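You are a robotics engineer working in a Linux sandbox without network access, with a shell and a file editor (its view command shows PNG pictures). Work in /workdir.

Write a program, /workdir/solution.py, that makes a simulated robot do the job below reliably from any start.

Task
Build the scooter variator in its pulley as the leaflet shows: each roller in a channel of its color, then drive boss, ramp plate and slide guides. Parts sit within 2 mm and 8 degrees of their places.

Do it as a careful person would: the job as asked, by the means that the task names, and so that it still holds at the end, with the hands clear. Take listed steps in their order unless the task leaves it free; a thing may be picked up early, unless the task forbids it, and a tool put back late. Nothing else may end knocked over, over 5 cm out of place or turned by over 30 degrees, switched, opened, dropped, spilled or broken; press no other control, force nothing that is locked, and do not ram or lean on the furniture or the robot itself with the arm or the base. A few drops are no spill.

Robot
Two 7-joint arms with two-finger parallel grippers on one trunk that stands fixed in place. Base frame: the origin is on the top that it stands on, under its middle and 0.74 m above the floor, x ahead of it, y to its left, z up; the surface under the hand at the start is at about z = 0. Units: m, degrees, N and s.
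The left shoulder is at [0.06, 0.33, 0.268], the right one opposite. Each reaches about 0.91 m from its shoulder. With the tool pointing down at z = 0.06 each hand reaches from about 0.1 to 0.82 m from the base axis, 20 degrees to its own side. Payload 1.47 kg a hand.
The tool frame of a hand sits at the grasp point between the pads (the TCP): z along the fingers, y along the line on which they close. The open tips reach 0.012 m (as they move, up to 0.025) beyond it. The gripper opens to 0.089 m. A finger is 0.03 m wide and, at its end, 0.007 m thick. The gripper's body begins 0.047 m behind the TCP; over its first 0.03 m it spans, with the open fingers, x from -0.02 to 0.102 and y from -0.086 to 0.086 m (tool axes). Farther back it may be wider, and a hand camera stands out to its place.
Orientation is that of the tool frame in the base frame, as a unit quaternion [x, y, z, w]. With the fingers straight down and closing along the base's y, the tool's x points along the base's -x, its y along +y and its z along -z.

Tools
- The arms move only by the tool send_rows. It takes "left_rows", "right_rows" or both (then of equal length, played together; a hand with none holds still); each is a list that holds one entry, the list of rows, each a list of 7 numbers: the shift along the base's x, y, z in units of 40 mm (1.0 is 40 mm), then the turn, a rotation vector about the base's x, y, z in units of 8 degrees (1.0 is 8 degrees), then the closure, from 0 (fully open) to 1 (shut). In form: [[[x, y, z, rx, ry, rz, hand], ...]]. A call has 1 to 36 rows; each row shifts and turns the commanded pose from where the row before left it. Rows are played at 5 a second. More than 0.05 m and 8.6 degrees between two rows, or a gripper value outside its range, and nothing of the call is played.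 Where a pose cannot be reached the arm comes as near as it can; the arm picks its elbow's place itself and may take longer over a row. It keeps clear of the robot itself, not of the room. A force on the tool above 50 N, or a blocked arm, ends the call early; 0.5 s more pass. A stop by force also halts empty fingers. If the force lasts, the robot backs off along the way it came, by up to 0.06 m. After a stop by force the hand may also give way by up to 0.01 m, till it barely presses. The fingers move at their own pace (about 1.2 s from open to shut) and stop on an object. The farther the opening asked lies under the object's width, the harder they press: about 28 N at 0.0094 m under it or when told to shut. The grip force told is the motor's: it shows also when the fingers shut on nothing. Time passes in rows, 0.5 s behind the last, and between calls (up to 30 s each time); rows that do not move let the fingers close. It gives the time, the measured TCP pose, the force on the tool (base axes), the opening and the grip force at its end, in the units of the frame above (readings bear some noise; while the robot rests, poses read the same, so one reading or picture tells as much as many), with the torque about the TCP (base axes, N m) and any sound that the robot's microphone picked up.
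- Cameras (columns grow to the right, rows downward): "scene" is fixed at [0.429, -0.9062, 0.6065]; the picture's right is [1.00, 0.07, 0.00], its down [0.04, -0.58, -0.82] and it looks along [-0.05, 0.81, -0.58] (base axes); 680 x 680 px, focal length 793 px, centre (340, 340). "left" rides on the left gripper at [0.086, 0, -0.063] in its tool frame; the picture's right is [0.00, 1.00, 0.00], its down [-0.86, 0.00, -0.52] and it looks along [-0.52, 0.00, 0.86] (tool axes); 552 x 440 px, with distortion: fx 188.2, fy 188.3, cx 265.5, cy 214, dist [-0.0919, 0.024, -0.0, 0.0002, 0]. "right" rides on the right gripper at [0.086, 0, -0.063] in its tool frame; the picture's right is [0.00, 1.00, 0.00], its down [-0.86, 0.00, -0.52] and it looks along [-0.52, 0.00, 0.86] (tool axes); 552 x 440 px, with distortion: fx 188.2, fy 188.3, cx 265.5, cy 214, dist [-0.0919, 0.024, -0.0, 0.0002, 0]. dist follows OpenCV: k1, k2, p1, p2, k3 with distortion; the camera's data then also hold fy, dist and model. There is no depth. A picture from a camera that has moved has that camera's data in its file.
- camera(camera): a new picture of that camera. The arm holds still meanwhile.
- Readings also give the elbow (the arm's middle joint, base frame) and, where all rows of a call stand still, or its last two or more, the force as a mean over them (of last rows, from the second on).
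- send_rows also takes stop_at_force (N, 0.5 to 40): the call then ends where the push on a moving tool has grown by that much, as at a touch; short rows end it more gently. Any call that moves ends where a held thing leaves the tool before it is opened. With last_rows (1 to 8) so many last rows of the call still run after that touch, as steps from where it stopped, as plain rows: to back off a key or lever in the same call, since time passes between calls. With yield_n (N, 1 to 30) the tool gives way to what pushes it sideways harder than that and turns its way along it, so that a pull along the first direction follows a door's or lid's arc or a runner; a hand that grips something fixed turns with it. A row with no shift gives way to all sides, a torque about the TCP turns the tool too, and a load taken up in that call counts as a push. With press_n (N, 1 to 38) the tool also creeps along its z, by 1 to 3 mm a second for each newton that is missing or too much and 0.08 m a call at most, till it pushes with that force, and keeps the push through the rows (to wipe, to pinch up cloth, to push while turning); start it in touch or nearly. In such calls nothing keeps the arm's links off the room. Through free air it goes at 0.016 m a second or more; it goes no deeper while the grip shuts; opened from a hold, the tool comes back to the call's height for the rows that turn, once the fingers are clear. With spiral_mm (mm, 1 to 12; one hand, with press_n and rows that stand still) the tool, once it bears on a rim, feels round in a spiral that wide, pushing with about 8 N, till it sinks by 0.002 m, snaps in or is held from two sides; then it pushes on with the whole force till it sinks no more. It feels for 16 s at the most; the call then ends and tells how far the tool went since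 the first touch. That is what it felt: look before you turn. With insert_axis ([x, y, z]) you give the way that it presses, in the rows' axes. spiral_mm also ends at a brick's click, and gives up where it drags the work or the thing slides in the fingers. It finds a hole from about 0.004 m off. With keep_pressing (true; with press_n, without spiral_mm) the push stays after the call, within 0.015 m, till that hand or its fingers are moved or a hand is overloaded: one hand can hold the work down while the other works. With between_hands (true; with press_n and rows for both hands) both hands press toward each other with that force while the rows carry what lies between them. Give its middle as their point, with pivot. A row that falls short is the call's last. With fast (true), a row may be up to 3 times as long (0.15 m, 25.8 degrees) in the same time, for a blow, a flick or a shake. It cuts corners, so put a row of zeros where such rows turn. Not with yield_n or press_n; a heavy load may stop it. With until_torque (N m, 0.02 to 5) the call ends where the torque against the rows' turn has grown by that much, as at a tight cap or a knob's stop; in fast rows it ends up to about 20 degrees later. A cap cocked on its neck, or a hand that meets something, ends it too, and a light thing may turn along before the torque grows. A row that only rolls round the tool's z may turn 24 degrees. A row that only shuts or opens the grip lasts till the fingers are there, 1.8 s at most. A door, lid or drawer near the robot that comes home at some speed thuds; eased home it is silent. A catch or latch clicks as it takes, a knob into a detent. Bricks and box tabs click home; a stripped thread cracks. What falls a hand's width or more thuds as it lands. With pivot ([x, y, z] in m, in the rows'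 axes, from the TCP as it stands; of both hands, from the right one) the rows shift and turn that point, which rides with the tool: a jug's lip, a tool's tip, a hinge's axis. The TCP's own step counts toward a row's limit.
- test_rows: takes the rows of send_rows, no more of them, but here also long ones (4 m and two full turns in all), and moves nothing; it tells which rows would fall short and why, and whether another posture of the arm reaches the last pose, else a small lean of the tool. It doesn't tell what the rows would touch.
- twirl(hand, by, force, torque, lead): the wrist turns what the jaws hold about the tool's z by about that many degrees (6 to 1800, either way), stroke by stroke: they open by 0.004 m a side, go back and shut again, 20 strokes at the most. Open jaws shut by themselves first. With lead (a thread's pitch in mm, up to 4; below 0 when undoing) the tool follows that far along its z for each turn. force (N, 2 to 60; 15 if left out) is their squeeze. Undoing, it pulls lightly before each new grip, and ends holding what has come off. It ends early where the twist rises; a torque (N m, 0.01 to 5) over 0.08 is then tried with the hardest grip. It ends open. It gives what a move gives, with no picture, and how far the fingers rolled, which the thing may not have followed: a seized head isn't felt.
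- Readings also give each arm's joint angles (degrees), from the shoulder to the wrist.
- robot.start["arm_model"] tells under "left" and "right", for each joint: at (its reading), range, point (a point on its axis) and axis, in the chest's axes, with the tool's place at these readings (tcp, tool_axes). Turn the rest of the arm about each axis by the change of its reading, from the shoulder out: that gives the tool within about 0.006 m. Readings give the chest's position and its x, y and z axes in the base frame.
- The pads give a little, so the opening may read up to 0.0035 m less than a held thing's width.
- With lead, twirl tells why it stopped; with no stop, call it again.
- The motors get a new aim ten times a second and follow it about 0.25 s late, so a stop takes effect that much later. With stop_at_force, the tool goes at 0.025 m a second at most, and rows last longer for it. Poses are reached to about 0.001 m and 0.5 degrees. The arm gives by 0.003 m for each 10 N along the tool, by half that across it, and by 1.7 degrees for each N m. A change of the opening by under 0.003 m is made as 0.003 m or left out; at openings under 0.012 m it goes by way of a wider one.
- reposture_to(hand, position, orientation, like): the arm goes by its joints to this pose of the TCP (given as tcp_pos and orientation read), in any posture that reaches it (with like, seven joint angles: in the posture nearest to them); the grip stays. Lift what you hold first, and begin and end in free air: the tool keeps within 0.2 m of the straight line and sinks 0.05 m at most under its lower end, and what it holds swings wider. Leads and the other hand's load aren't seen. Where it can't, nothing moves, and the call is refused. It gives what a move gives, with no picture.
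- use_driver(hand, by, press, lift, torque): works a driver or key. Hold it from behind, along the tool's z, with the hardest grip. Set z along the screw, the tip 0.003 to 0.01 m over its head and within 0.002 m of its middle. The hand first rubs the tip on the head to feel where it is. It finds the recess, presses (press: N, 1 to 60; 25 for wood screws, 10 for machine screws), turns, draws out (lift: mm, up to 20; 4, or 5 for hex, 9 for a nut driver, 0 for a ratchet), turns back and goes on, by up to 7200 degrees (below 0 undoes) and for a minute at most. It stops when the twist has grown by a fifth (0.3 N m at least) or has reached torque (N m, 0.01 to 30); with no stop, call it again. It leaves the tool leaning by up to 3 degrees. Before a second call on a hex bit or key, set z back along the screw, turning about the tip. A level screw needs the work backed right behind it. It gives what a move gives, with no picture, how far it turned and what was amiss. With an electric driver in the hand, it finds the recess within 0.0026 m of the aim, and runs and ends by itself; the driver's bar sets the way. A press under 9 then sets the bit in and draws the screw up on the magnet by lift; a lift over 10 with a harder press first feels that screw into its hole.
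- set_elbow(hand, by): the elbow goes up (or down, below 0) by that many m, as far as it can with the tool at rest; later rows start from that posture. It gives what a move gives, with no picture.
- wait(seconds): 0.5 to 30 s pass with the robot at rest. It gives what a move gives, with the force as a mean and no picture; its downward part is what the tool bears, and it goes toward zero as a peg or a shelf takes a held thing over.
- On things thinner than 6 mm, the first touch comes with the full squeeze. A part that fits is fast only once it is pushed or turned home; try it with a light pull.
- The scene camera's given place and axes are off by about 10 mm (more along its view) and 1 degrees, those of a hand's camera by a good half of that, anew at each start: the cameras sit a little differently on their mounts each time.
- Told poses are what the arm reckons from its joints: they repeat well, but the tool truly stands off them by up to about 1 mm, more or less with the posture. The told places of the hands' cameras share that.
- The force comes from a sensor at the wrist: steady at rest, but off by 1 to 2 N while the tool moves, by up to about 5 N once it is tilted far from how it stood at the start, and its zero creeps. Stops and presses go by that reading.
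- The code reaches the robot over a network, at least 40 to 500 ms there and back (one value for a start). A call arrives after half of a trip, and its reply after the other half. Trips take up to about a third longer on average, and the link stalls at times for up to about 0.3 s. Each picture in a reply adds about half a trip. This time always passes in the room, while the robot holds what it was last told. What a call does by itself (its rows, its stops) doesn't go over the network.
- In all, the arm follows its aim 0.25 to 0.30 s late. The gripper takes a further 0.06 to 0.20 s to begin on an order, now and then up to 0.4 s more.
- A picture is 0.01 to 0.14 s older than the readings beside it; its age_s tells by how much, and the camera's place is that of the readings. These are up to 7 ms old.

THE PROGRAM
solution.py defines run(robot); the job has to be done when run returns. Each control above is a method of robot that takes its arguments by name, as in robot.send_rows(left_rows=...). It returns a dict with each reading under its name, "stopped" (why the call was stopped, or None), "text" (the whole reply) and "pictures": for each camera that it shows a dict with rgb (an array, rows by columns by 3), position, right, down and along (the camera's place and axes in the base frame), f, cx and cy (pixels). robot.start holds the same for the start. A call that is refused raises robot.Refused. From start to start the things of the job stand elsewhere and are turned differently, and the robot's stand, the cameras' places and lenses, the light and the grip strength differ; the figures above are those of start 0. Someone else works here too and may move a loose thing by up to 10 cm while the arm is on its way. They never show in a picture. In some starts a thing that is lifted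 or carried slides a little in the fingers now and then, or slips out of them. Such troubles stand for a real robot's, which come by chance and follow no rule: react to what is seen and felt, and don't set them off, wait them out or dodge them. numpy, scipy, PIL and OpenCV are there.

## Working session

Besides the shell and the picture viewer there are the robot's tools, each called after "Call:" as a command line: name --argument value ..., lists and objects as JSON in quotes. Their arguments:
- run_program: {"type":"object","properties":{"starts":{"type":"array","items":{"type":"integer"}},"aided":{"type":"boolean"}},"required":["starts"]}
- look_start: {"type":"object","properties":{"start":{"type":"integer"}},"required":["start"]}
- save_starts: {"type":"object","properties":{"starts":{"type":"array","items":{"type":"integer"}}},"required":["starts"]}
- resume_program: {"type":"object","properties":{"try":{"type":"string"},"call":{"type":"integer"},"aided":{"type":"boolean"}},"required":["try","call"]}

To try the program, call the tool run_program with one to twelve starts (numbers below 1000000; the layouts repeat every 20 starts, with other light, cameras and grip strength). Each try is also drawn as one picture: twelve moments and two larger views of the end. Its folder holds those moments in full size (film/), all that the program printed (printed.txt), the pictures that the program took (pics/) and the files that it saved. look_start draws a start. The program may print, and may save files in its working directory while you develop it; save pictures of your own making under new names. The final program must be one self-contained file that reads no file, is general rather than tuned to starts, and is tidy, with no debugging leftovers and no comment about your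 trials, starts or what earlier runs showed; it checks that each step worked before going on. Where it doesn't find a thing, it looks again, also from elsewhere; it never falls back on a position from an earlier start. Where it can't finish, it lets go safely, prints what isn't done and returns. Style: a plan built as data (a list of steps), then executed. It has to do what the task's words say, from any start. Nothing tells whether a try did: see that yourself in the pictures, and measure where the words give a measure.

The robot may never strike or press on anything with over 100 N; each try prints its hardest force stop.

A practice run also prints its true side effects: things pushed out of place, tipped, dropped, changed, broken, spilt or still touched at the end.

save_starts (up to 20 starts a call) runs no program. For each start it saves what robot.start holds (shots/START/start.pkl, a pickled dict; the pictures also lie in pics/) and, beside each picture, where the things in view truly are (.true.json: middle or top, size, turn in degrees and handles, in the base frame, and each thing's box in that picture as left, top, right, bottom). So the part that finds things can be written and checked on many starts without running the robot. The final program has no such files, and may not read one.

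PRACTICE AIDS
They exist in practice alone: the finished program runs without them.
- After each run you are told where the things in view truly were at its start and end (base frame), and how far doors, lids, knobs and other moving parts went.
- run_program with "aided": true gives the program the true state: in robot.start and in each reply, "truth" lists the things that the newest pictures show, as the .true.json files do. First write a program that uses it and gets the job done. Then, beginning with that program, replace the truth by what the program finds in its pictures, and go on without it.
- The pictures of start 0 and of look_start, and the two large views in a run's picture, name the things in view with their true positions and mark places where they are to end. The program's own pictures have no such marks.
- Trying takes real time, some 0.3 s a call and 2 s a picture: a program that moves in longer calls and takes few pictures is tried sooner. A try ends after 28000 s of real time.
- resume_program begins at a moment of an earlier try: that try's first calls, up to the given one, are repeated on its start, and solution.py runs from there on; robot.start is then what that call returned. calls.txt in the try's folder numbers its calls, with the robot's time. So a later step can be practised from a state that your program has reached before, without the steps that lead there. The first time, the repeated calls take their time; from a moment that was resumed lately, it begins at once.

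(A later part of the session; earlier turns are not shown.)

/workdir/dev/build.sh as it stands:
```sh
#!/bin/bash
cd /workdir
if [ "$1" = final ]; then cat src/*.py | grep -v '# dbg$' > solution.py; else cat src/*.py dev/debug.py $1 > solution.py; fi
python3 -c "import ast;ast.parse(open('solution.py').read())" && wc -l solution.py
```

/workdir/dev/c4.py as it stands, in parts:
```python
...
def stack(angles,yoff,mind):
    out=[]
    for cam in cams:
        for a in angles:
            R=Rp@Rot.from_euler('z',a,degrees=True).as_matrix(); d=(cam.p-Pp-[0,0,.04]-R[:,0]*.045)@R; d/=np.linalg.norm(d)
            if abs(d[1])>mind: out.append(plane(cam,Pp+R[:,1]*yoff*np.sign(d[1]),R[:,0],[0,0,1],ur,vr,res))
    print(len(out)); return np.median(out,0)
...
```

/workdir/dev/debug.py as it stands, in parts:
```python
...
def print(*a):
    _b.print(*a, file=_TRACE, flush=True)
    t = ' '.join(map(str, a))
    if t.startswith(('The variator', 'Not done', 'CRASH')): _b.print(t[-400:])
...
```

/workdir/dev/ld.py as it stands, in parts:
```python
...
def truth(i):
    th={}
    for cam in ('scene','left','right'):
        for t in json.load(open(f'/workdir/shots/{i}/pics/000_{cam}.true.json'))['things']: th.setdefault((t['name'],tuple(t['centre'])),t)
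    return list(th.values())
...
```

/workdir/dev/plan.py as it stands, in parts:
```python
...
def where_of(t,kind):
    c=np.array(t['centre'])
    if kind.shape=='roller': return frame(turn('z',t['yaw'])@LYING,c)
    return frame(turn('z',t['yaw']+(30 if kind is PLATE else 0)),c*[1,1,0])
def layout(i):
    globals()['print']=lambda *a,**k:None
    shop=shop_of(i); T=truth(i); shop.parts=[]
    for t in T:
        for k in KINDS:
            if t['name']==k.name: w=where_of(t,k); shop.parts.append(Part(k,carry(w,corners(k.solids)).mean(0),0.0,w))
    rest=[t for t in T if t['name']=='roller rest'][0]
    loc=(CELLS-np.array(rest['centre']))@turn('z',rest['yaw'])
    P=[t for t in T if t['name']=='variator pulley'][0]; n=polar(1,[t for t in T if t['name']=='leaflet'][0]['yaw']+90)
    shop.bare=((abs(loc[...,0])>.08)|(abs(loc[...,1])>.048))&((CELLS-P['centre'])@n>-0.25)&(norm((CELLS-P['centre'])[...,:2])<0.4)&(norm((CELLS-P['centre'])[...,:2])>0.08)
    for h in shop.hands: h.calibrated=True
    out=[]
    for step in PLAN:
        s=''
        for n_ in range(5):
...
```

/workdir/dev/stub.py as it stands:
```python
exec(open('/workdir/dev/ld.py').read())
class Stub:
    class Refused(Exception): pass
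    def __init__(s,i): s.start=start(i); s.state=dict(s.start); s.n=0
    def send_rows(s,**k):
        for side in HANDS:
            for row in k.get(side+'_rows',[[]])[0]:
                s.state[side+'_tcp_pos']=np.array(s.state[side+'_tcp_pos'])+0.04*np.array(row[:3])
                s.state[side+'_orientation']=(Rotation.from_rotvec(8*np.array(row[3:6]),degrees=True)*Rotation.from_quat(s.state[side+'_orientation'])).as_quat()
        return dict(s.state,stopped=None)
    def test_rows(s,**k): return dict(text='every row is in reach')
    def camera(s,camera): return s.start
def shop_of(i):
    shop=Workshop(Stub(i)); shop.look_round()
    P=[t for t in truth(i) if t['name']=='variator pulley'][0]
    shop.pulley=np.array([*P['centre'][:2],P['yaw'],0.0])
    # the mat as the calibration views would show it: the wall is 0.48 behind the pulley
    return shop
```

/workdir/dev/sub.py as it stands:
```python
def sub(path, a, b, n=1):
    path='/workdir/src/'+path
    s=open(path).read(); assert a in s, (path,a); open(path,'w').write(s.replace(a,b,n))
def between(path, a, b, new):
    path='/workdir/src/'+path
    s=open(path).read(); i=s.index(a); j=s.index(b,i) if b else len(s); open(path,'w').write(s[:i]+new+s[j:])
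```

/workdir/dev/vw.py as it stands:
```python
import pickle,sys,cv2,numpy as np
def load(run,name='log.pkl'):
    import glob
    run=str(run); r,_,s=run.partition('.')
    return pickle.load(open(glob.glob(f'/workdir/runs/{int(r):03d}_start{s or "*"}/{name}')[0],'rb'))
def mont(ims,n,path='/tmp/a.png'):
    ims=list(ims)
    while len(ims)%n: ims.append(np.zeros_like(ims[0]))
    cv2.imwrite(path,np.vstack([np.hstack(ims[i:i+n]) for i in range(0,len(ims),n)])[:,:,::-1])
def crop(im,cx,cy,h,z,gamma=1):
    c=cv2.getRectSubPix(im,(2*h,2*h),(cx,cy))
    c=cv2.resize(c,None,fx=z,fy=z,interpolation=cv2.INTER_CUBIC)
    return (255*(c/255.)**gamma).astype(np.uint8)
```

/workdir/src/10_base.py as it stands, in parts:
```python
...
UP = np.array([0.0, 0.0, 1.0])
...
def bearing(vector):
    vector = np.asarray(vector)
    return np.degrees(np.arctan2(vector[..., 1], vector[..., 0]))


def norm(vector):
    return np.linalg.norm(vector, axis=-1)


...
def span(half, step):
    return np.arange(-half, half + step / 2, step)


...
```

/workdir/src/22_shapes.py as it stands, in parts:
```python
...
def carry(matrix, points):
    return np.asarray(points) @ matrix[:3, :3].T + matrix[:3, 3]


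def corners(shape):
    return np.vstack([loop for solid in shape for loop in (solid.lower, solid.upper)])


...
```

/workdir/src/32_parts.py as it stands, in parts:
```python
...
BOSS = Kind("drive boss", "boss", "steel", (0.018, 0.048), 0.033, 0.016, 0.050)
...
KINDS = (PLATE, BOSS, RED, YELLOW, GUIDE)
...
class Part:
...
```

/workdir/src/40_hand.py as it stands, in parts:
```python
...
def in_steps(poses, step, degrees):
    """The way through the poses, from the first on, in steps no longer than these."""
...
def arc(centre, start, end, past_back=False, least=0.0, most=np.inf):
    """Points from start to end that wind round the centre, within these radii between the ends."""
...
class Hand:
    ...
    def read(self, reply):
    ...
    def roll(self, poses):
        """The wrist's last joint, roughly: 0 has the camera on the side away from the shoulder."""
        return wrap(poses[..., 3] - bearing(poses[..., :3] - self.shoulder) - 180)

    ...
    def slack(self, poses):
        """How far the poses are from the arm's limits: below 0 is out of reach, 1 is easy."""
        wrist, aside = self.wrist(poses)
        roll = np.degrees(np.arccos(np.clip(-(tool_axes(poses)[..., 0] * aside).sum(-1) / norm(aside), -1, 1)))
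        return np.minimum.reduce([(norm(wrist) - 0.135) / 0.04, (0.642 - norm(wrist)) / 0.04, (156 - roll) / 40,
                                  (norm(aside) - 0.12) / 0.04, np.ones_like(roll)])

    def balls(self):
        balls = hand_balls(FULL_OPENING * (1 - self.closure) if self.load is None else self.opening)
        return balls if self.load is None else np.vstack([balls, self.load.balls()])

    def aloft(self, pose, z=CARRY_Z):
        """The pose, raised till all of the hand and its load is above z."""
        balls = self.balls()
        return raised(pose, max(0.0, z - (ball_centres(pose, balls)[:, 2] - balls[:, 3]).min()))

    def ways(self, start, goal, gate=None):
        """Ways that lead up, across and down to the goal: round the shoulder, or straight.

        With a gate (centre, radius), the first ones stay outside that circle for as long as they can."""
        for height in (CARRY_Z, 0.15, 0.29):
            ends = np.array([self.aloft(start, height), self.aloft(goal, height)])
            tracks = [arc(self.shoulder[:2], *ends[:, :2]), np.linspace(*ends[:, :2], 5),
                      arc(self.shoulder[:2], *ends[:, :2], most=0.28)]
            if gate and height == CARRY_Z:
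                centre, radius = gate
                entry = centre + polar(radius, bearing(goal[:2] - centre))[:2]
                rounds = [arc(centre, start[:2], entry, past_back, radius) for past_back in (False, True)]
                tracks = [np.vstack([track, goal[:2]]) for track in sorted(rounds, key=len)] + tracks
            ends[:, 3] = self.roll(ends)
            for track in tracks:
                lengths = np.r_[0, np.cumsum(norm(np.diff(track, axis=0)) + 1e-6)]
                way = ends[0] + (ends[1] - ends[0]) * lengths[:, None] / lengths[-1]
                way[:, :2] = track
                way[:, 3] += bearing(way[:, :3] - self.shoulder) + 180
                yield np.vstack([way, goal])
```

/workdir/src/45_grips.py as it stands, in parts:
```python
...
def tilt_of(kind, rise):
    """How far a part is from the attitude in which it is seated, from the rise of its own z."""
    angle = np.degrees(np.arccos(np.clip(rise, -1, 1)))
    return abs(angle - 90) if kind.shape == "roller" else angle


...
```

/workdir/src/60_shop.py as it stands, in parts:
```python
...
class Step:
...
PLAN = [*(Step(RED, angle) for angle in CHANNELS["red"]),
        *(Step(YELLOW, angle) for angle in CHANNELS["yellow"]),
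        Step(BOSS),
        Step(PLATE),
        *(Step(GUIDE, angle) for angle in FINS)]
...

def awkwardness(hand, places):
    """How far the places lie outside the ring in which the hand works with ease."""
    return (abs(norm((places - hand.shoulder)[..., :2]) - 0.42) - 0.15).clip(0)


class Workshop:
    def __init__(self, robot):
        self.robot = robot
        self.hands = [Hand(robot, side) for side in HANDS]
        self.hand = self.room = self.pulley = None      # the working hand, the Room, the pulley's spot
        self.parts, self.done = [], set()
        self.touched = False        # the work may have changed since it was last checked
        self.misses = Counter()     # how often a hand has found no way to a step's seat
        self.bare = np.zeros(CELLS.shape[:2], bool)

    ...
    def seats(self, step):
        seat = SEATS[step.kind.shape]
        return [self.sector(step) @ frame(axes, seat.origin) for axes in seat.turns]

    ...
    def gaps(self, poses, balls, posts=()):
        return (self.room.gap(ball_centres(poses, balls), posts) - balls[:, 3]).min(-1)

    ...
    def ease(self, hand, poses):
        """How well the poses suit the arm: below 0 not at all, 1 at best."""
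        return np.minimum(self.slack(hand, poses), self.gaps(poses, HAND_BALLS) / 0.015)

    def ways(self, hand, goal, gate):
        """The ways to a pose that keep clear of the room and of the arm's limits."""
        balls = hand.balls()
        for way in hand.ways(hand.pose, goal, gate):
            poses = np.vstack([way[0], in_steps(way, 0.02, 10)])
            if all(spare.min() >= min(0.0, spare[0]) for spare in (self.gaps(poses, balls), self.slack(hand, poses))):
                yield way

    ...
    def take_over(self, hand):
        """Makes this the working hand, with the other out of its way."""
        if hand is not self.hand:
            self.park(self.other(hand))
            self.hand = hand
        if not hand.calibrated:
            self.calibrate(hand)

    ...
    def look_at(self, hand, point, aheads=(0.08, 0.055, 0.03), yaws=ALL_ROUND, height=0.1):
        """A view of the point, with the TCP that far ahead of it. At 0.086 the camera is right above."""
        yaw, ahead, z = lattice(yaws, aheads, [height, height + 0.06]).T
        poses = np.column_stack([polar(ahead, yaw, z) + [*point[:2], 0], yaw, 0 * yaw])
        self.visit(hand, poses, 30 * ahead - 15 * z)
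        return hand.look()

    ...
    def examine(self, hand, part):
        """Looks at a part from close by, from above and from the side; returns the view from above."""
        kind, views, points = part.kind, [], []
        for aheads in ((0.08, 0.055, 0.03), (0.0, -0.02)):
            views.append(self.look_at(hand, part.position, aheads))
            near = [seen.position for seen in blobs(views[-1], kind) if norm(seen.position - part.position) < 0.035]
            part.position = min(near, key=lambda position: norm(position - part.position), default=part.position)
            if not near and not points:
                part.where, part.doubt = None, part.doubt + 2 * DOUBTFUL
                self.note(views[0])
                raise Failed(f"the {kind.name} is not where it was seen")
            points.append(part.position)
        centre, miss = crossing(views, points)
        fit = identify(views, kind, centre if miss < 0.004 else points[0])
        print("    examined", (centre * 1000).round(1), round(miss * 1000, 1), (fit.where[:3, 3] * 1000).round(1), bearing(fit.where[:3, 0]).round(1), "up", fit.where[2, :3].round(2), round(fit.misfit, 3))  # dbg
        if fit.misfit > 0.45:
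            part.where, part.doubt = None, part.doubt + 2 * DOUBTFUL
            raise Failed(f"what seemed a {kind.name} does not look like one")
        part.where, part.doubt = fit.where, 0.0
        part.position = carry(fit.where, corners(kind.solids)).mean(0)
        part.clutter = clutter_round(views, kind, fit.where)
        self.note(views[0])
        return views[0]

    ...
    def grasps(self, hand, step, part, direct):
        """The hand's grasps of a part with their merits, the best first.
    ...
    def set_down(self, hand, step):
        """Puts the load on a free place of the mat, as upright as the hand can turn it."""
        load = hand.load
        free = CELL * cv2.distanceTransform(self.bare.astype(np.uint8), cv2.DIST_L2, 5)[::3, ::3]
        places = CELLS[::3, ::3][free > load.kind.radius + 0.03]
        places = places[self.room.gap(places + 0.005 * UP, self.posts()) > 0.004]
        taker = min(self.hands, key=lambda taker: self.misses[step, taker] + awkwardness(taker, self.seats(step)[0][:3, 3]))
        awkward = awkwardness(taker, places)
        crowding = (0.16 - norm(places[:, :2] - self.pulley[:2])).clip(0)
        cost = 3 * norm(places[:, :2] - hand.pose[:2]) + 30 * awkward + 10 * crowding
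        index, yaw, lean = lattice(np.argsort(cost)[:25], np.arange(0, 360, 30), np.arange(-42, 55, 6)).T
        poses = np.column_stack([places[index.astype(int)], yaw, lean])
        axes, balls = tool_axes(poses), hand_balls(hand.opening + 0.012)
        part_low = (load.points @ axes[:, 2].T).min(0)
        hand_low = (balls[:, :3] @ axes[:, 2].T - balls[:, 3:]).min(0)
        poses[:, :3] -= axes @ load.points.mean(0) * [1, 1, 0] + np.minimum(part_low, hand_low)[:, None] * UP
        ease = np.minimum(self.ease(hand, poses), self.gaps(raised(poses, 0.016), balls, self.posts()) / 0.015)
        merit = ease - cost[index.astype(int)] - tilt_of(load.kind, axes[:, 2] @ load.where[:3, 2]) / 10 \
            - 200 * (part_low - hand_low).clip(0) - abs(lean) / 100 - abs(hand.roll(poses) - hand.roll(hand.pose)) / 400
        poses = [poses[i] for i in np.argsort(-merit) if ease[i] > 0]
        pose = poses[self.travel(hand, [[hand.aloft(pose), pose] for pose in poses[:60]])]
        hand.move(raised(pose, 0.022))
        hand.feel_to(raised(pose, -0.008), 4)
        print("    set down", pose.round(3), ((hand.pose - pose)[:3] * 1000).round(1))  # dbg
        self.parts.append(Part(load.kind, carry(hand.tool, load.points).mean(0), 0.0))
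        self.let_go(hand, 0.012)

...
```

```bash
cd /workdir; cat > /tmp/m.py <<'E'
exec(open('/workdir/dev/ld.py').read())
for i in range(20):
    T=truth(i); c=Counter(t['name'] for t in T)
    need={'red roller':3,'yellow roller':3,'drive boss':1,'ramp plate':1,'slide guide':3,'roller rest':1,'leaflet':1,'variator pulley':1}
    print(i,{k:c[k]-v for k,v in need.items() if c[k]!=v}, [k for k in c if k not in need])
E
python3 /tmp/m.py
```

```text
0 {} []
1 {'slide guide': -1} []
2 {'roller rest': -1} []
3 {} []
4 {} []
5 {} []
6 {} []
7 {} []
8 {} []
9 {'slide guide': -1} []
10 {} []
11 {'roller rest': -1} []
12 {} []
13 {} []
14 {} []
15 {} []
16 {} []
17 {} []
18 {} []
19 {'slide guide': -1} []
```

```bash
cd /workdir; python3 - <<'E'
s=open('dev/plan.py').read()
s=s.replace("rest=[t for t in T if t['name']=='roller rest'][0]","R=[t for t in T if t['name'].endswith(' roller')]; rest=([t for t in T if t['name']=='roller rest']+[dict(centre=np.mean([t['centre'] for t in R],0),yaw=R[0]['yaw'])])[0]")
open('dev/plan.py','w').write(s)
E
(timeout 550 python3 dev/plan.py "range(0,10)" > /tmp/p0.txt 2>&1) & (timeout 550 python3 dev/plan.py "range(10,20)" > /tmp/p1.txt 2>&1); wait; cat /tmp/p0.txt /tmp/p1.txt
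```

```text
0 l l l l l l l r r r l
1 r l l l l l [l grasp False [0.19 0.34]][r look2 False [0.19 0.34]][r look2 False [0.19 0.34]][l grasp False [0.19 0.34]][l grasp False [0.19 0.34]] l l l NOCHOICE
2 [r look2 True [0.27 0.37]]r24 l l-22 l-12 l-12 l36 l l l l l
3 l l l-22 l l l-12 r r r r l
4 r12 r24 [r look2 True [0.2 0.4]]l36 l-12 l24 l36 l l l l l
5 l l l l l l l r r r r
6 r r12 r36 r r12 r24 r12~r r r r r-22~r-22~r
7 l l l l l l l l l r r-22~r
8 l l l l l l l l l r l24~l
9 l l l l l l l l l l NOCHOICE
10 l l l l l l l l l l l
11 l l l24 l l l-12 l l l l l
12 r [r look2 True [0.37 0.34]]l l l l l r r r r r
13 r-22 l12 [l look2 True [ 0.13 -0.23]]r36 r r24 r-22 r r r r r
14 l l-22 l12 l l l24 l l l l l
15 l l l-12 l l l l-22~l l l l l
16 r r r-22 r r r-12 r r r r-22~r-12~r-12~r-12~r-12~ r-12~r-12~r-12~r-12~r-12~
17 r r r12 r r r12 r r r l l
18 l l-12 r r r l r l l l l
19 l l l l l l l l l l NOCHOICE
```

```bash
cd /workdir; cat > /tmp/m.py <<'E'
exec(open('/workdir/dev/stub.py').read())
print_=print
for i in range(20):
    globals()['print']=lambda *a,**k:None
    shop=shop_of(i); out=[]
    for step in PLAN[-3:]:
        row=[]
        for h in shop.hands:
            poses=np.array([[*shop.seats(step)[0][:2,3],0.08,shop.pulley[2]+step.angle+a,0] for a in (0,180)])
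            row.append('/'.join('%.1f'%e for e in shop.ease(h,poses)))
        out.append(' '.join(row))
    print_(i,shop.pulley[:2].round(2),[round(float(norm(shop.pulley[:2]-h.shoulder[:2])),2) for h in shop.hands],' | '.join(out))
E
python3 /tmp/m.py
```

```text
0 [ 0.36 -0.21] [0.62, 0.32] 0.5/1.0 0.2/1.0 | 1.0/-0.2 1.0/1.0 | 1.0/1.0 1.0/0.1
1 [0.26 0.15] [0.27, 0.52] -0.2/1.0 1.0/0.8 | 1.0/1.0 -0.4/1.0 | 0.8/0.7 1.0/1.0
2 [0.3  0.15] [0.3, 0.54] -0.1/1.0 1.0/0.9 | 1.0/1.0 -0.5/1.0 | 1.0/0.5 1.0/1.0
3 [0.26 0.15] [0.27, 0.52] -0.2/1.0 1.0/0.8 | 1.0/1.0 -0.4/1.0 | 0.8/0.7 1.0/1.0
4 [0.26 0.15] [0.27, 0.52] -0.2/1.0 1.0/0.8 | 1.0/1.0 -0.4/1.0 | 0.8/0.7 1.0/1.0
5 [ 0.36 -0.21] [0.62, 0.32] 0.5/1.0 0.2/1.0 | 1.0/-0.2 1.0/1.0 | 1.0/1.0 1.0/0.1
6 [0.2 0.1] [0.27, 0.45] -0.6/1.0 1.0/0.7 | 1.0/1.0 -0.3/1.0 | 1.0/1.0 1.0/1.0
7 [0.36 0.21] [0.32, 0.62] 1.0/1.0 1.0/-0.2 | 0.2/1.0 0.5/1.0 | 1.0/0.1 1.0/1.0
8 [0.36 0.28] [0.3, 0.68] 1.0/1.0 1.0/-0.3 | -0.1/1.0 0.2/0.2 | 1.0/0.4 0.5/0.5
9 [0.36 0.21] [0.32, 0.62] 1.0/1.0 1.0/-0.2 | 0.2/1.0 0.5/1.0 | 1.0/0.1 1.0/1.0
10 [0.3  0.15] [0.3, 0.54] -0.1/1.0 1.0/0.9 | 1.0/1.0 -0.5/1.0 | 1.0/0.5 1.0/1.0
11 [0.2  0.15] [0.23, 0.5] -0.4/1.0 1.0/0.7 | 0.5/0.5 -0.3/0.7 | 0.2/0.2 0.5/0.5
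12 [0.26 0.1 ] [0.3, 0.47] -0.4/1.0 1.0/0.9 | 1.0/1.0 -0.5/1.0 | 1.0/0.8 1.0/1.0
13 [ 0.36 -0.28] [0.68, 0.3] 0.2/0.2 -0.1/1.0 | 1.0/-0.3 1.0/1.0 | 0.5/0.5 1.0/0.4
14 [0.26 0.1 ] [0.3, 0.47] -0.4/1.0 1.0/0.9 | 1.0/1.0 -0.5/1.0 | 1.0/0.8 1.0/1.0
15 [0.26 0.15] [0.27, 0.52] -0.2/1.0 1.0/0.8 | 1.0/1.0 -0.4/1.0 | 0.8/0.7 1.0/1.0
16 [ 0.36 -0.28] [0.68, 0.3] 0.2/0.2 -0.1/1.0 | 1.0/-0.3 1.0/1.0 | 0.5/0.5 1.0/0.4
17 [0.2 0.1] [0.27, 0.45] -0.6/1.0 1.0/0.7 | 1.0/1.0 -0.3/1.0 | 1.0/1.0 1.0/1.0
18 [0.2 0.1] [0.27, 0.45] -0.6/1.0 1.0/0.7 | 1.0/1.0 -0.3/1.0 | 1.0/1.0 1.0/1.0
19 [0.36 0.21] [0.32, 0.62] 1.0/1.0 1.0/-0.2 | 0.2/1.0 0.5/1.0 | 1.0/0.1 1.0/1.0
```

```bash
cd /workdir; cat > /tmp/m.py <<'E'
src=open('/workdir/dev/plan.py').read().split('def layout')[0]; exec(src)
i=1
shop=shop_of(i); T=truth(i); shop.parts=[]
for t in T:
    for k in KINDS:
        if t['name']==k.name: w=where_of(t,k); shop.parts.append(Part(k,carry(w,corners(k.solids)).mean(0),0.0,w))
part=[p for p in shop.parts if p.kind is BOSS][0]; hand=shop.hands[0]
for h in shop.hands: h.calibrated=True
shop.take_over(hand)
print([(p.kind.name,p.position.round(2)) for p in shop.parts])
shop.look_at(hand,part.position); print(hand.pose); shop.look_at(hand,part.position,(0.0,-0.02)); print(hand.pose)
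G=shop.grasps(hand,Step(BOSS),part,False)
for m,g in G[:6]:
    a=hand.aloft(g.pose)
    print(round(m,2),g.pose.round(3),g.width,'aloft',a[2].round(3),shop.slack(hand,a).round(2),shop.gaps(a,hand.balls()).round(3), 'roll',hand.roll(a).round())
    for way in list(hand.ways(hand.pose,a))[:3]:
        poses = np.vstack([way[0], in_steps(way, 0.02, 10)])
        print('    ',shop.gaps(poses,hand.balls()).round(3),shop.slack(hand,poses).round(2))
E
python3 /tmp/m.py
```

```text
  first look [   0.575    0.16  -101.3  ] 2.62 [0.25  0.144 0.   ] 3.85
[('red roller', array([0.28, 0.39, 0.02])), ('yellow roller', array([0.29, 0.34, 0.02])), ('red roller', array([0.3 , 0.28, 0.02])), ('yellow roller', array([0.34, 0.4 , 0.02])), ('red roller', array([0.35, 0.35, 0.02])), ('yellow roller', array([0.35, 0.29, 0.02])), ('drive boss', array([0.19, 0.34, 0.04])), ('ramp plate', array([ 0.2 , -0.09,  0.01])), ('slide guide', array([ 0.33, -0.05,  0.01])), ('slide guide', array([ 0.31, -0.24,  0.01]))]
[  0.25528356   0.29057699   0.1        -40.           0.        ]
[  0.194   0.342   0.16  -40.      0.   ]
0.15 [  0.209   0.34    0.051 173.    -22.   ] 0.032 aloft 0.087 1.0 0.054 roll -11.0
     [ 0.01   0.012  0.005 -0.    -0.003 -0.002  0.002  0.01   0.019  0.029  0.031  0.033  0.037  0.042  0.048  0.053  0.054  0.054] [ 0.36  0.24  0.12  0.03 -0.02 -0.03  0.01  0.08  0.19  0.33  0.48  0.65  0.81  0.97  1.    1.    1.    1.  ]
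     [ 0.01   0.012  0.005 -0.    -0.003 -0.002  0.002  0.01   0.019  0.029  0.031  0.034  0.037  0.042  0.048  0.053  0.054  0.054] [ 0.36  0.24  0.12  0.03 -0.02 -0.03  0.01  0.08  0.19  0.33  0.49  0.65  0.81  0.97  1.    1.    1.    1.  ]
     [ 0.01   0.012  0.005 -0.    -0.003 -0.002  0.002  0.01   0.019  0.029  0.031  0.033  0.037  0.042  0.048  0.053  0.054  0.054] [ 0.36  0.24  0.12  0.03 -0.02 -0.03  0.01  0.08  0.19  0.33  0.48  0.65  0.81  0.97  1.    1.    1.    1.  ]
0.11 [  0.208   0.348   0.051 203.    -22.   ] 0.032 aloft 0.087 1.0 0.052 roll 16.0
     [ 0.01   0.012  0.004 -0.001 -0.002  0.001  0.008  0.018  0.029  0.036  0.04   0.045  0.052  0.052] [ 0.36  0.19  0.03 -0.07 -0.12 -0.09 -0.01  0.14  0.33  0.55  0.79  1.    1.    1.  ]
     [ 0.01   0.012  0.004 -0.001 -0.002  0.001  0.008  0.018  0.029  0.036  0.04   0.045  0.052  0.052] [ 0.36  0.19  0.03 -0.07 -0.12 -0.09 -0.    0.14  0.33  0.55  0.79  1.    1.    1.  ]
     [ 0.01   0.012  0.004 -0.001 -0.002  0.001  0.008  0.018  0.029  0.036  0.04   0.045  0.052  0.052] [ 0.36  0.19  0.03 -0.07 -0.12 -0.09 -0.01  0.14  0.33  0.55  0.79  1.    1.    1.  ]
0.11 [  0.208   0.34    0.048 173.    -22.   ] 0.032 aloft 0.087 1.0 0.052 roll -11.0
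     [ 0.01   0.012  0.005 -0.001 -0.003 -0.002  0.002  0.009  0.018  0.029  0.03   0.033  0.037  0.041  0.047  0.052  0.052  0.052] [ 0.36  0.24  0.12  0.03 -0.02 -0.03  0.    0.08  0.18  0.32  0.47  0.64  0.8   0.95  1.    1.    1.    1.  ]
     [ 0.01   0.012  0.005 -0.001 -0.003 -0.002  0.002  0.009  0.018  0.029  0.03   0.033  0.037  0.041  0.047  0.052  0.052  0.052] [ 0.36  0.24  0.12  0.03 -0.02 -0.03  0.    0.08  0.18  0.32  0.47  0.64  0.8   0.95  1.    1.    1.    1.  ]
     [ 0.01   0.012  0.005 -0.001 -0.003 -0.002  0.002  0.009  0.018  0.029  0.03   0.033  0.037  0.041  0.047  0.052  0.052  0.052] [ 0.36  0.24  0.12  0.03 -0.02 -0.03  0.    0.08  0.18  0.32  0.47  0.64  0.8   0.95  1.    1.    1.    1.  ]
0.07 [  0.207   0.34    0.045 173.    -22.   ] 0.032 aloft 0.087 1.0 0.051 roll -11.0
     [ 0.01   0.012  0.005 -0.001 -0.003 -0.003  0.002  0.009  0.018  0.028  0.029  0.032  0.036  0.041  0.046  0.05   0.051  0.051] [ 0.36  0.24  0.12  0.02 -0.03 -0.04 -0.    0.07  0.18  0.31  0.46  0.62  0.78  0.93  1.    1.    1.    1.  ]
     [ 0.01   0.012  0.005 -0.001 -0.003 -0.003  0.002  0.009  0.018  0.028  0.029  0.032  0.036  0.041  0.046  0.05   0.051  0.051] [ 0.36  0.24  0.11  0.02 -0.03 -0.04 -0.    0.07  0.18  0.31  0.46  0.62  0.78  0.93  1.    1.    1.    1.  ]
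     [ 0.01   0.012  0.005 -0.001 -0.003 -0.003  0.002  0.009  0.018  0.028  0.029  0.032  0.036  0.041  0.046  0.05   0.051  0.051] [ 0.36  0.24  0.12  0.02 -0.03 -0.04 -0.    0.07  0.18  0.31  0.46  0.62  0.78  0.93  1.    1.    1.    1.  ]
0.07 [  0.207   0.348   0.048 203.    -22.   ] 0.032 aloft 0.087 1.0 0.051 roll 16.0
     [ 0.01   0.012  0.004 -0.001 -0.003  0.     0.007  0.017  0.029  0.035  0.039  0.044  0.051  0.051] [ 0.36  0.19  0.03 -0.07 -0.12 -0.1  -0.01  0.13  0.32  0.54  0.77  1.    1.    1.  ]
     [ 0.01   0.012  0.004 -0.001 -0.003  0.     0.007  0.017  0.029  0.035  0.039  0.044  0.051  0.051] [ 0.36  0.19  0.03 -0.08 -0.12 -0.1  -0.01  0.13  0.32  0.54  0.77  1.    1.    1.  ]
     [ 0.01   0.012  0.004 -0.001 -0.003  0.     0.007  0.017  0.029  0.035  0.039  0.044  0.051  0.051] [ 0.36  0.19  0.03 -0.07 -0.12 -0.1  -0.01  0.13  0.32  0.54  0.77  1.    1.    1.  ]
0.03 [  0.206   0.341   0.042 173.    -22.   ] 0.032 aloft 0.087 1.0 0.05 roll -11.0
     [ 0.01   0.012  0.004 -0.001 -0.004 -0.003  0.001  0.008  0.017  0.027  0.029  0.031  0.035  0.04   0.045  0.049  0.05   0.05 ] [ 0.36  0.24  0.11  0.02 -0.03 -0.04 -0.01  0.06  0.17  0.3   0.45  0.61  0.77  0.91  1.    1.    1.    1.  ]
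     [ 0.01   0.012  0.004 -0.001 -0.004 -0.003  0.001  0.008  0.018  0.027  0.029  0.031  0.035  0.04   0.045  0.049  0.05   0.05 ] [ 0.36  0.24  0.11  0.02 -0.03 -0.04 -0.01  0.06  0.17  0.3   0.45  0.61  0.77  0.91  1.    1.    1.    1.  ]
     [ 0.01   0.012  0.004 -0.001 -0.004 -0.003  0.001  0.008  0.017  0.027  0.029  0.031  0.035  0.04   0.045  0.049  0.05   0.05 ] [ 0.36  0.24  0.11  0.02 -0.03 -0.04 -0.01  0.06  0.17  0.3   0.45  0.61  0.77  0.91  1.    1.    1.    1.  ]
```

```bash
cd /workdir; cat dev/sub.py; python3 - <<'E'
exec(open('dev/sub.py').read())
sub('src/40_hand.py','''            tracks = [arc(self.shoulder[:2], *ends[:, :2]), np.linspace(*ends[:, :2], 5),
                      arc(self.shoulder[:2], *ends[:, :2], most=0.28)]''','''            tracks = [arc(self.shoulder[:2], *ends[:, :2], least=0.23), np.linspace(*ends[:, :2], 5),
                      arc(self.shoulder[:2], *ends[:, :2], least=0.23, most=0.28)]''')
sub('src/60_shop.py','(0.0, -0.02)):','(0.0, -0.02, -0.05)):')
sub('src/60_shop.py','''        merit = ease - cost[index.astype(int)] - tilt_of(load.kind, axes[:, 2] @ load.where[:3, 2]) / 10 \\
''','''        crosswise = abs(np.sin(np.radians(bearing(axes @ load.where[:3, 0]) - bearing(poses[:, :3] - taker.shoulder))))
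        merit = ease + crosswise - cost[index.astype(int)] - tilt_of(load.kind, axes[:, 2] @ load.where[:3, 2]) / 10 \\
''')
s=open('dev/plan.py').read().replace('(0.0,-0.02)','(0.0,-0.02,-0.05)'); open('dev/plan.py','w').write(s)
E
(timeout 550 python3 dev/plan.py "range(0,10)" > /tmp/p0.txt 2>&1) & (timeout 550 python3 dev/plan.py "range(10,20)" > /tmp/p1.txt 2>&1); wait; cat /tmp/p0.txt /tmp/p1.txt
```

```text
def sub(path, a, b, n=1):
    path='/workdir/src/'+path
    s=open(path).read(); assert a in s, (path,a); open(path,'w').write(s.replace(a,b,n))
def between(path, a, b, new):
    path='/workdir/src/'+path
    s=open(path).read(); i=s.index(a); j=s.index(b,i) if b else len(s); open(path,'w').write(s[:i]+new+s[j:])
0 l l l l l l l r r r l
1 r l l l l l [l grasp False [0.19 0.34]][r look2 False [0.19 0.34]][r look2 False [0.19 0.34]][l grasp False [0.19 0.34]][l grasp False [0.19 0.34]] l l l NOCHOICE
2 [r look2 True [0.27 0.37]]r24 l l-22 l-12 l-12 l36 l l l l l
3 l l l-22 l l l-12 r r r r l
4 r12 r24 [r look2 True [0.2 0.4]]l36 l-12 l24 l36 l l l l l
5 l l l l l l l r r r r
6 r r12 r36 r r12 r24 r12~r r r r r-22~r-22~r
7 l l l l l l l l l r r-22~r
8 l l l l l l l l l r l24~l
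9 l l l l l l l l l l NOCHOICE
10 l l l l l l l l l l l
11 l l l24 l l l-12 l l l l l
12 r [r look2 True [0.37 0.34]]l l l l l r r r r r
13 r-22 l12 [l look2 True [ 0.13 -0.23]]r36 r r24 r-22 r r r r r
14 l l-22 l12 l l l24 l l l l l
15 l l l-12 l l l l-22~l l l l l
16 r r r-22 r r r-12 r r r r-22~r-12~r-12~r-12~r-12~ r-12~r-12~r-12~r-12~r-12~
17 r r r12 r r r12 r r r l l
18 l l-12 r r r l r l l l l
19 l l l l l l l l l l NOCHOICETraceback (most recent call last):
  File "<stdin>", line 2, in <module>
  File "<string>", line 3, in sub
FileNotFoundError: [Errno 2] No such file or directory: '/workdir/src/src/40_hand.py'
```

```bash
cd /workdir; python3 - <<'E'
exec(open('dev/sub.py').read())
sub('40_hand.py','''            tracks = [arc(self.shoulder[:2], *ends[:, :2]), np.linspace(*ends[:, :2], 5),
                      arc(self.shoulder[:2], *ends[:, :2], most=0.28)]''','''            tracks = [arc(self.shoulder[:2], *ends[:, :2], least=0.23), np.linspace(*ends[:, :2], 5),
                      arc(self.shoulder[:2], *ends[:, :2], least=0.23, most=0.28)]''')
sub('60_shop.py','(0.0, -0.02)):','(0.0, -0.02, -0.05)):')
sub('60_shop.py','''        merit = ease - cost[index.astype(int)] - tilt_of(load.kind, axes[:, 2] @ load.where[:3, 2]) / 10 \\
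''','''        crosswise = abs(np.sin(np.radians(bearing(axes @ load.where[:3, 0]) - bearing(poses[:, :3] - taker.shoulder))))
        merit = ease + crosswise - cost[index.astype(int)] - tilt_of(load.kind, axes[:, 2] @ load.where[:3, 2]) / 10 \\
''')
s=open('dev/plan.py').read().replace('(0.0,-0.02)','(0.0,-0.02,-0.05)'); open('dev/plan.py','w').write(s)
E
(timeout 550 python3 dev/plan.py "range(0,10)" > /tmp/p0.txt 2>&1) & (timeout 550 python3 dev/plan.py "range(10,20)" > /tmp/p1.txt 2>&1); wait; cat /tmp/p0.txt /tmp/p1.txt
```

```text
0 l l l l l l l r r r l
1 r l l l l l l-22~l-22~l-22~l-22~l-22~ l l l NOCHOICE
2 r12 r24 l-22 l-12 l-12 l36 l l l l l
3 l l l-22 l l l-12 r r r r l
4 r12 r24 [r look2 True [0.2 0.4]]l36 l-12 l24 l36 l l l l l
5 l l l l l l l r r r r
6 r r12 r36 r r12 r24 r12~r r r r r-22~r-22~r
7 l l l l l l l l l r r-22~r
8 l l l l l l l l l r l-22~l
9 l l l l l l l l l l NOCHOICE
10 l l l l l l l l l l l
11 l l l24 l l l-12 l l l l l
12 r r12 l l l l r r r r r
13 r-22 l12 l36 l l24 l r r r r r
14 l l-22 l12 l l l24 l l l l l
15 l l l-12 l l l l-22~l l l l l
16 r r r-22 r r r-12 r r r r-22~r-12~r-12~r-12~r-12~ r-12~r-12~r-12~r-12~r-12~
17 r r r12 r r r12 r r r l l
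18 l l-12 r r r l r l l l l
19 l l l l l l l l l l NOCHOICE
```

```bash
cd /workdir; python3 - <<'E'
s=open('dev/plan.py').read()
s=s.replace("s+='~'","s+='~'+(str((w[:2,3].round(2),bearing(w[:3,0]).round(),w[2,2].round(4))) if len(sys.argv)>2 else '')")
open('dev/plan.py','w').write(s)
E
python3 dev/plan.py "[1,16,6]" v | sed 's/np.float64//g;s/array//g'
```

```text
1 r l l l l l l-22~(([0.09, 0.2 ]), (-0.0), (0.9994))l-22~(([0.09, 0.17]), (-0.0), (0.9994))l-22~(([0.09, 0.17]), (-0.0), (1.0))l-22~(([0.09, 0.17]), (0.0), (0.9994))l-22~(([0.09, 0.14]), (0.0), (0.9991)) l l l NOCHOICE
16 r r r-22 r r r-12 r r r r-22~(([ 0.63, -0.34]), (90.0), (0.9994))r-12~(([ 0.63, -0.34]), (90.0), (0.9994))r-12~(([ 0.63, -0.34]), (90.0), (0.9994))r-12~(([ 0.63, -0.34]), (90.0), (0.9994))r-12~(([ 0.63, -0.34]), (90.0), (0.9994)) r-12~(([ 0.63, -0.34]), (90.0), (0.9994))r-12~(([ 0.63, -0.34]), (90.0), (0.9994))r-12~(([ 0.63, -0.34]), (90.0), (0.9994))r-12~(([ 0.63, -0.34]), (90.0), (0.9994))r-12~(([ 0.63, -0.34]), (90.0), (0.9994))
6 r r12 r36 r r12 r24 r12~(([ 0.12, -0.04]), (-180.0), (1.0))r r r r r-22~(([ 0.09, -0.01]), (-0.0), (0.9994))r-22~(([ 0.12, -0.04]), (-0.0), (0.9994))r
```

```bash
cd /workdir; python3 - <<'E'
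exec(open('dev/sub.py').read())
between('60_shop.py','\ndef awkwardness','\nclass Workshop','')
sub('60_shop.py','''    def ways(self, hand, goal, gate):''','''    def roominess(self, hand, places):
        """The ease with which the upright hand works at these places, from any side."""
        yaws = bearing(places - hand.shoulder)[:, None] + 180 + span(110, 55)
        poses = np.concatenate([places[:, None].repeat(yaws.shape[1], 1), np.stack([yaws, 0 * yaws], -1)], -1)
        return self.ease(hand, poses).min(-1)

    def ways(self, hand, goal, gate):''')
between('60_shop.py','        taker = min(self.hands','        index, yaw, lean','''        seat = self.seats(step)[0][None, :3, 3] + 0.03 * UP
        taker = max(self.hands, key=lambda taker: self.roominess(taker, seat)[0] - self.misses[step, taker] + 0.5 * (taker is hand))
        roominess = 2 * self.roominess(taker, places + 0.025 * UP) + self.roominess(hand, places + 0.025 * UP)
        crowding = (0.16 - norm(places[:, :2] - self.pulley[:2])).clip(0)
        cost = 3 * norm(places[:, :2] - hand.pose[:2]) - roominess + 10 * crowding
''')
E
sed -n 15,30p src/60_shop.py
(timeout 550 python3 dev/plan.py "range(0,10)" > /tmp/p0.txt 2>&1) & (timeout 550 python3 dev/plan.py "range(10,20)" > /tmp/p1.txt 2>&1); wait; cat /tmp/p0.txt /tmp/p1.txt
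```

```text
        Step(PLATE),
        *(Step(GUIDE, angle) for angle in FINS)]
TRIES_PER_STEP = 12

CELL = 0.01
CELLS = lattice(np.arange(0, 0.85, CELL), span(0.85, CELL), [0]).reshape(85, -1, 3)
ALL_ROUND = np.arange(0, 360, 20)


class Workshop:
    def __init__(self, robot):
        self.robot = robot
        self.hands = [Hand(robot, side) for side in HANDS]
        self.hand = self.room = self.pulley = None      # the working hand, the Room, the pulley's spot
        self.parts, self.done = [], set()
        self.touched = False        # the work may have changed since it was last checked
0 l l l l l l l r r r l
1 r l l l l l l-22~l l l l NOCHOICE
2 r12 r24 l-22 l-12 l-12 l36 l l l l l
3 l l l-22 l l l-12 r r r r l
4 r12 r24 [r look2 True [0.2 0.4]]l36 l-12 l24 l36 l l l l l
5 l l l l l l l r r r r
6 r r12 r36 r r12 r24 r12~r r r r r-22~r
7 l l l l l l l l l r r-22~r
8 l l l l l l l l l r l-22~l
9 l l l l l l l l l l NOCHOICE
10 l l l l l l l l l l l
11 l l l24 l l l-12 l l l l l
12 r r12 l l l l r r r r r
13 r-22 l12 l36 l l24 l r r r r r
14 l l-22 l12 l l l24 l l l l l
15 l l l-12 l l l l-22~l l l l l
16 r r r-22 r r r-12 r r r r-22~r r-22~r
17 r r r12 r r r12 r r r l l
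18 l l-12 r r r l r l l l l
19 l l l l l l l l l l NOCHOICE
```

```bash
cd /workdir; dev/build.sh; cat dev/ev.py
```

```text
1861 solution.py
"""ev.py RUN [verbose]: events of each start of a run"""
import os,sys,glob,re
for run in sys.argv[1].split(','):
  for d in sorted(glob.glob(f'/workdir/runs/{int(run):03d}_*'),key=lambda s:int(s.split('start')[-1])):
    print('==',d.split('/')[-1]); last=''
    for l in open(d+'/trace.txt' if os.path.exists(d+'/trace.txt') else d+'/printed.txt'):
        l=l.rstrip()
        if '[state at' in l: last=re.search(r'call (\d+)',l).group(1)
        if (not l.startswith(' ') and (':' in l or 'built' in l or '[calls' in l)) or any(k in l for k in ('STOP','astray','SLID','?','CRASH','Error','set down','slide True')):
            print(' ',last,l.strip()[:170])
```

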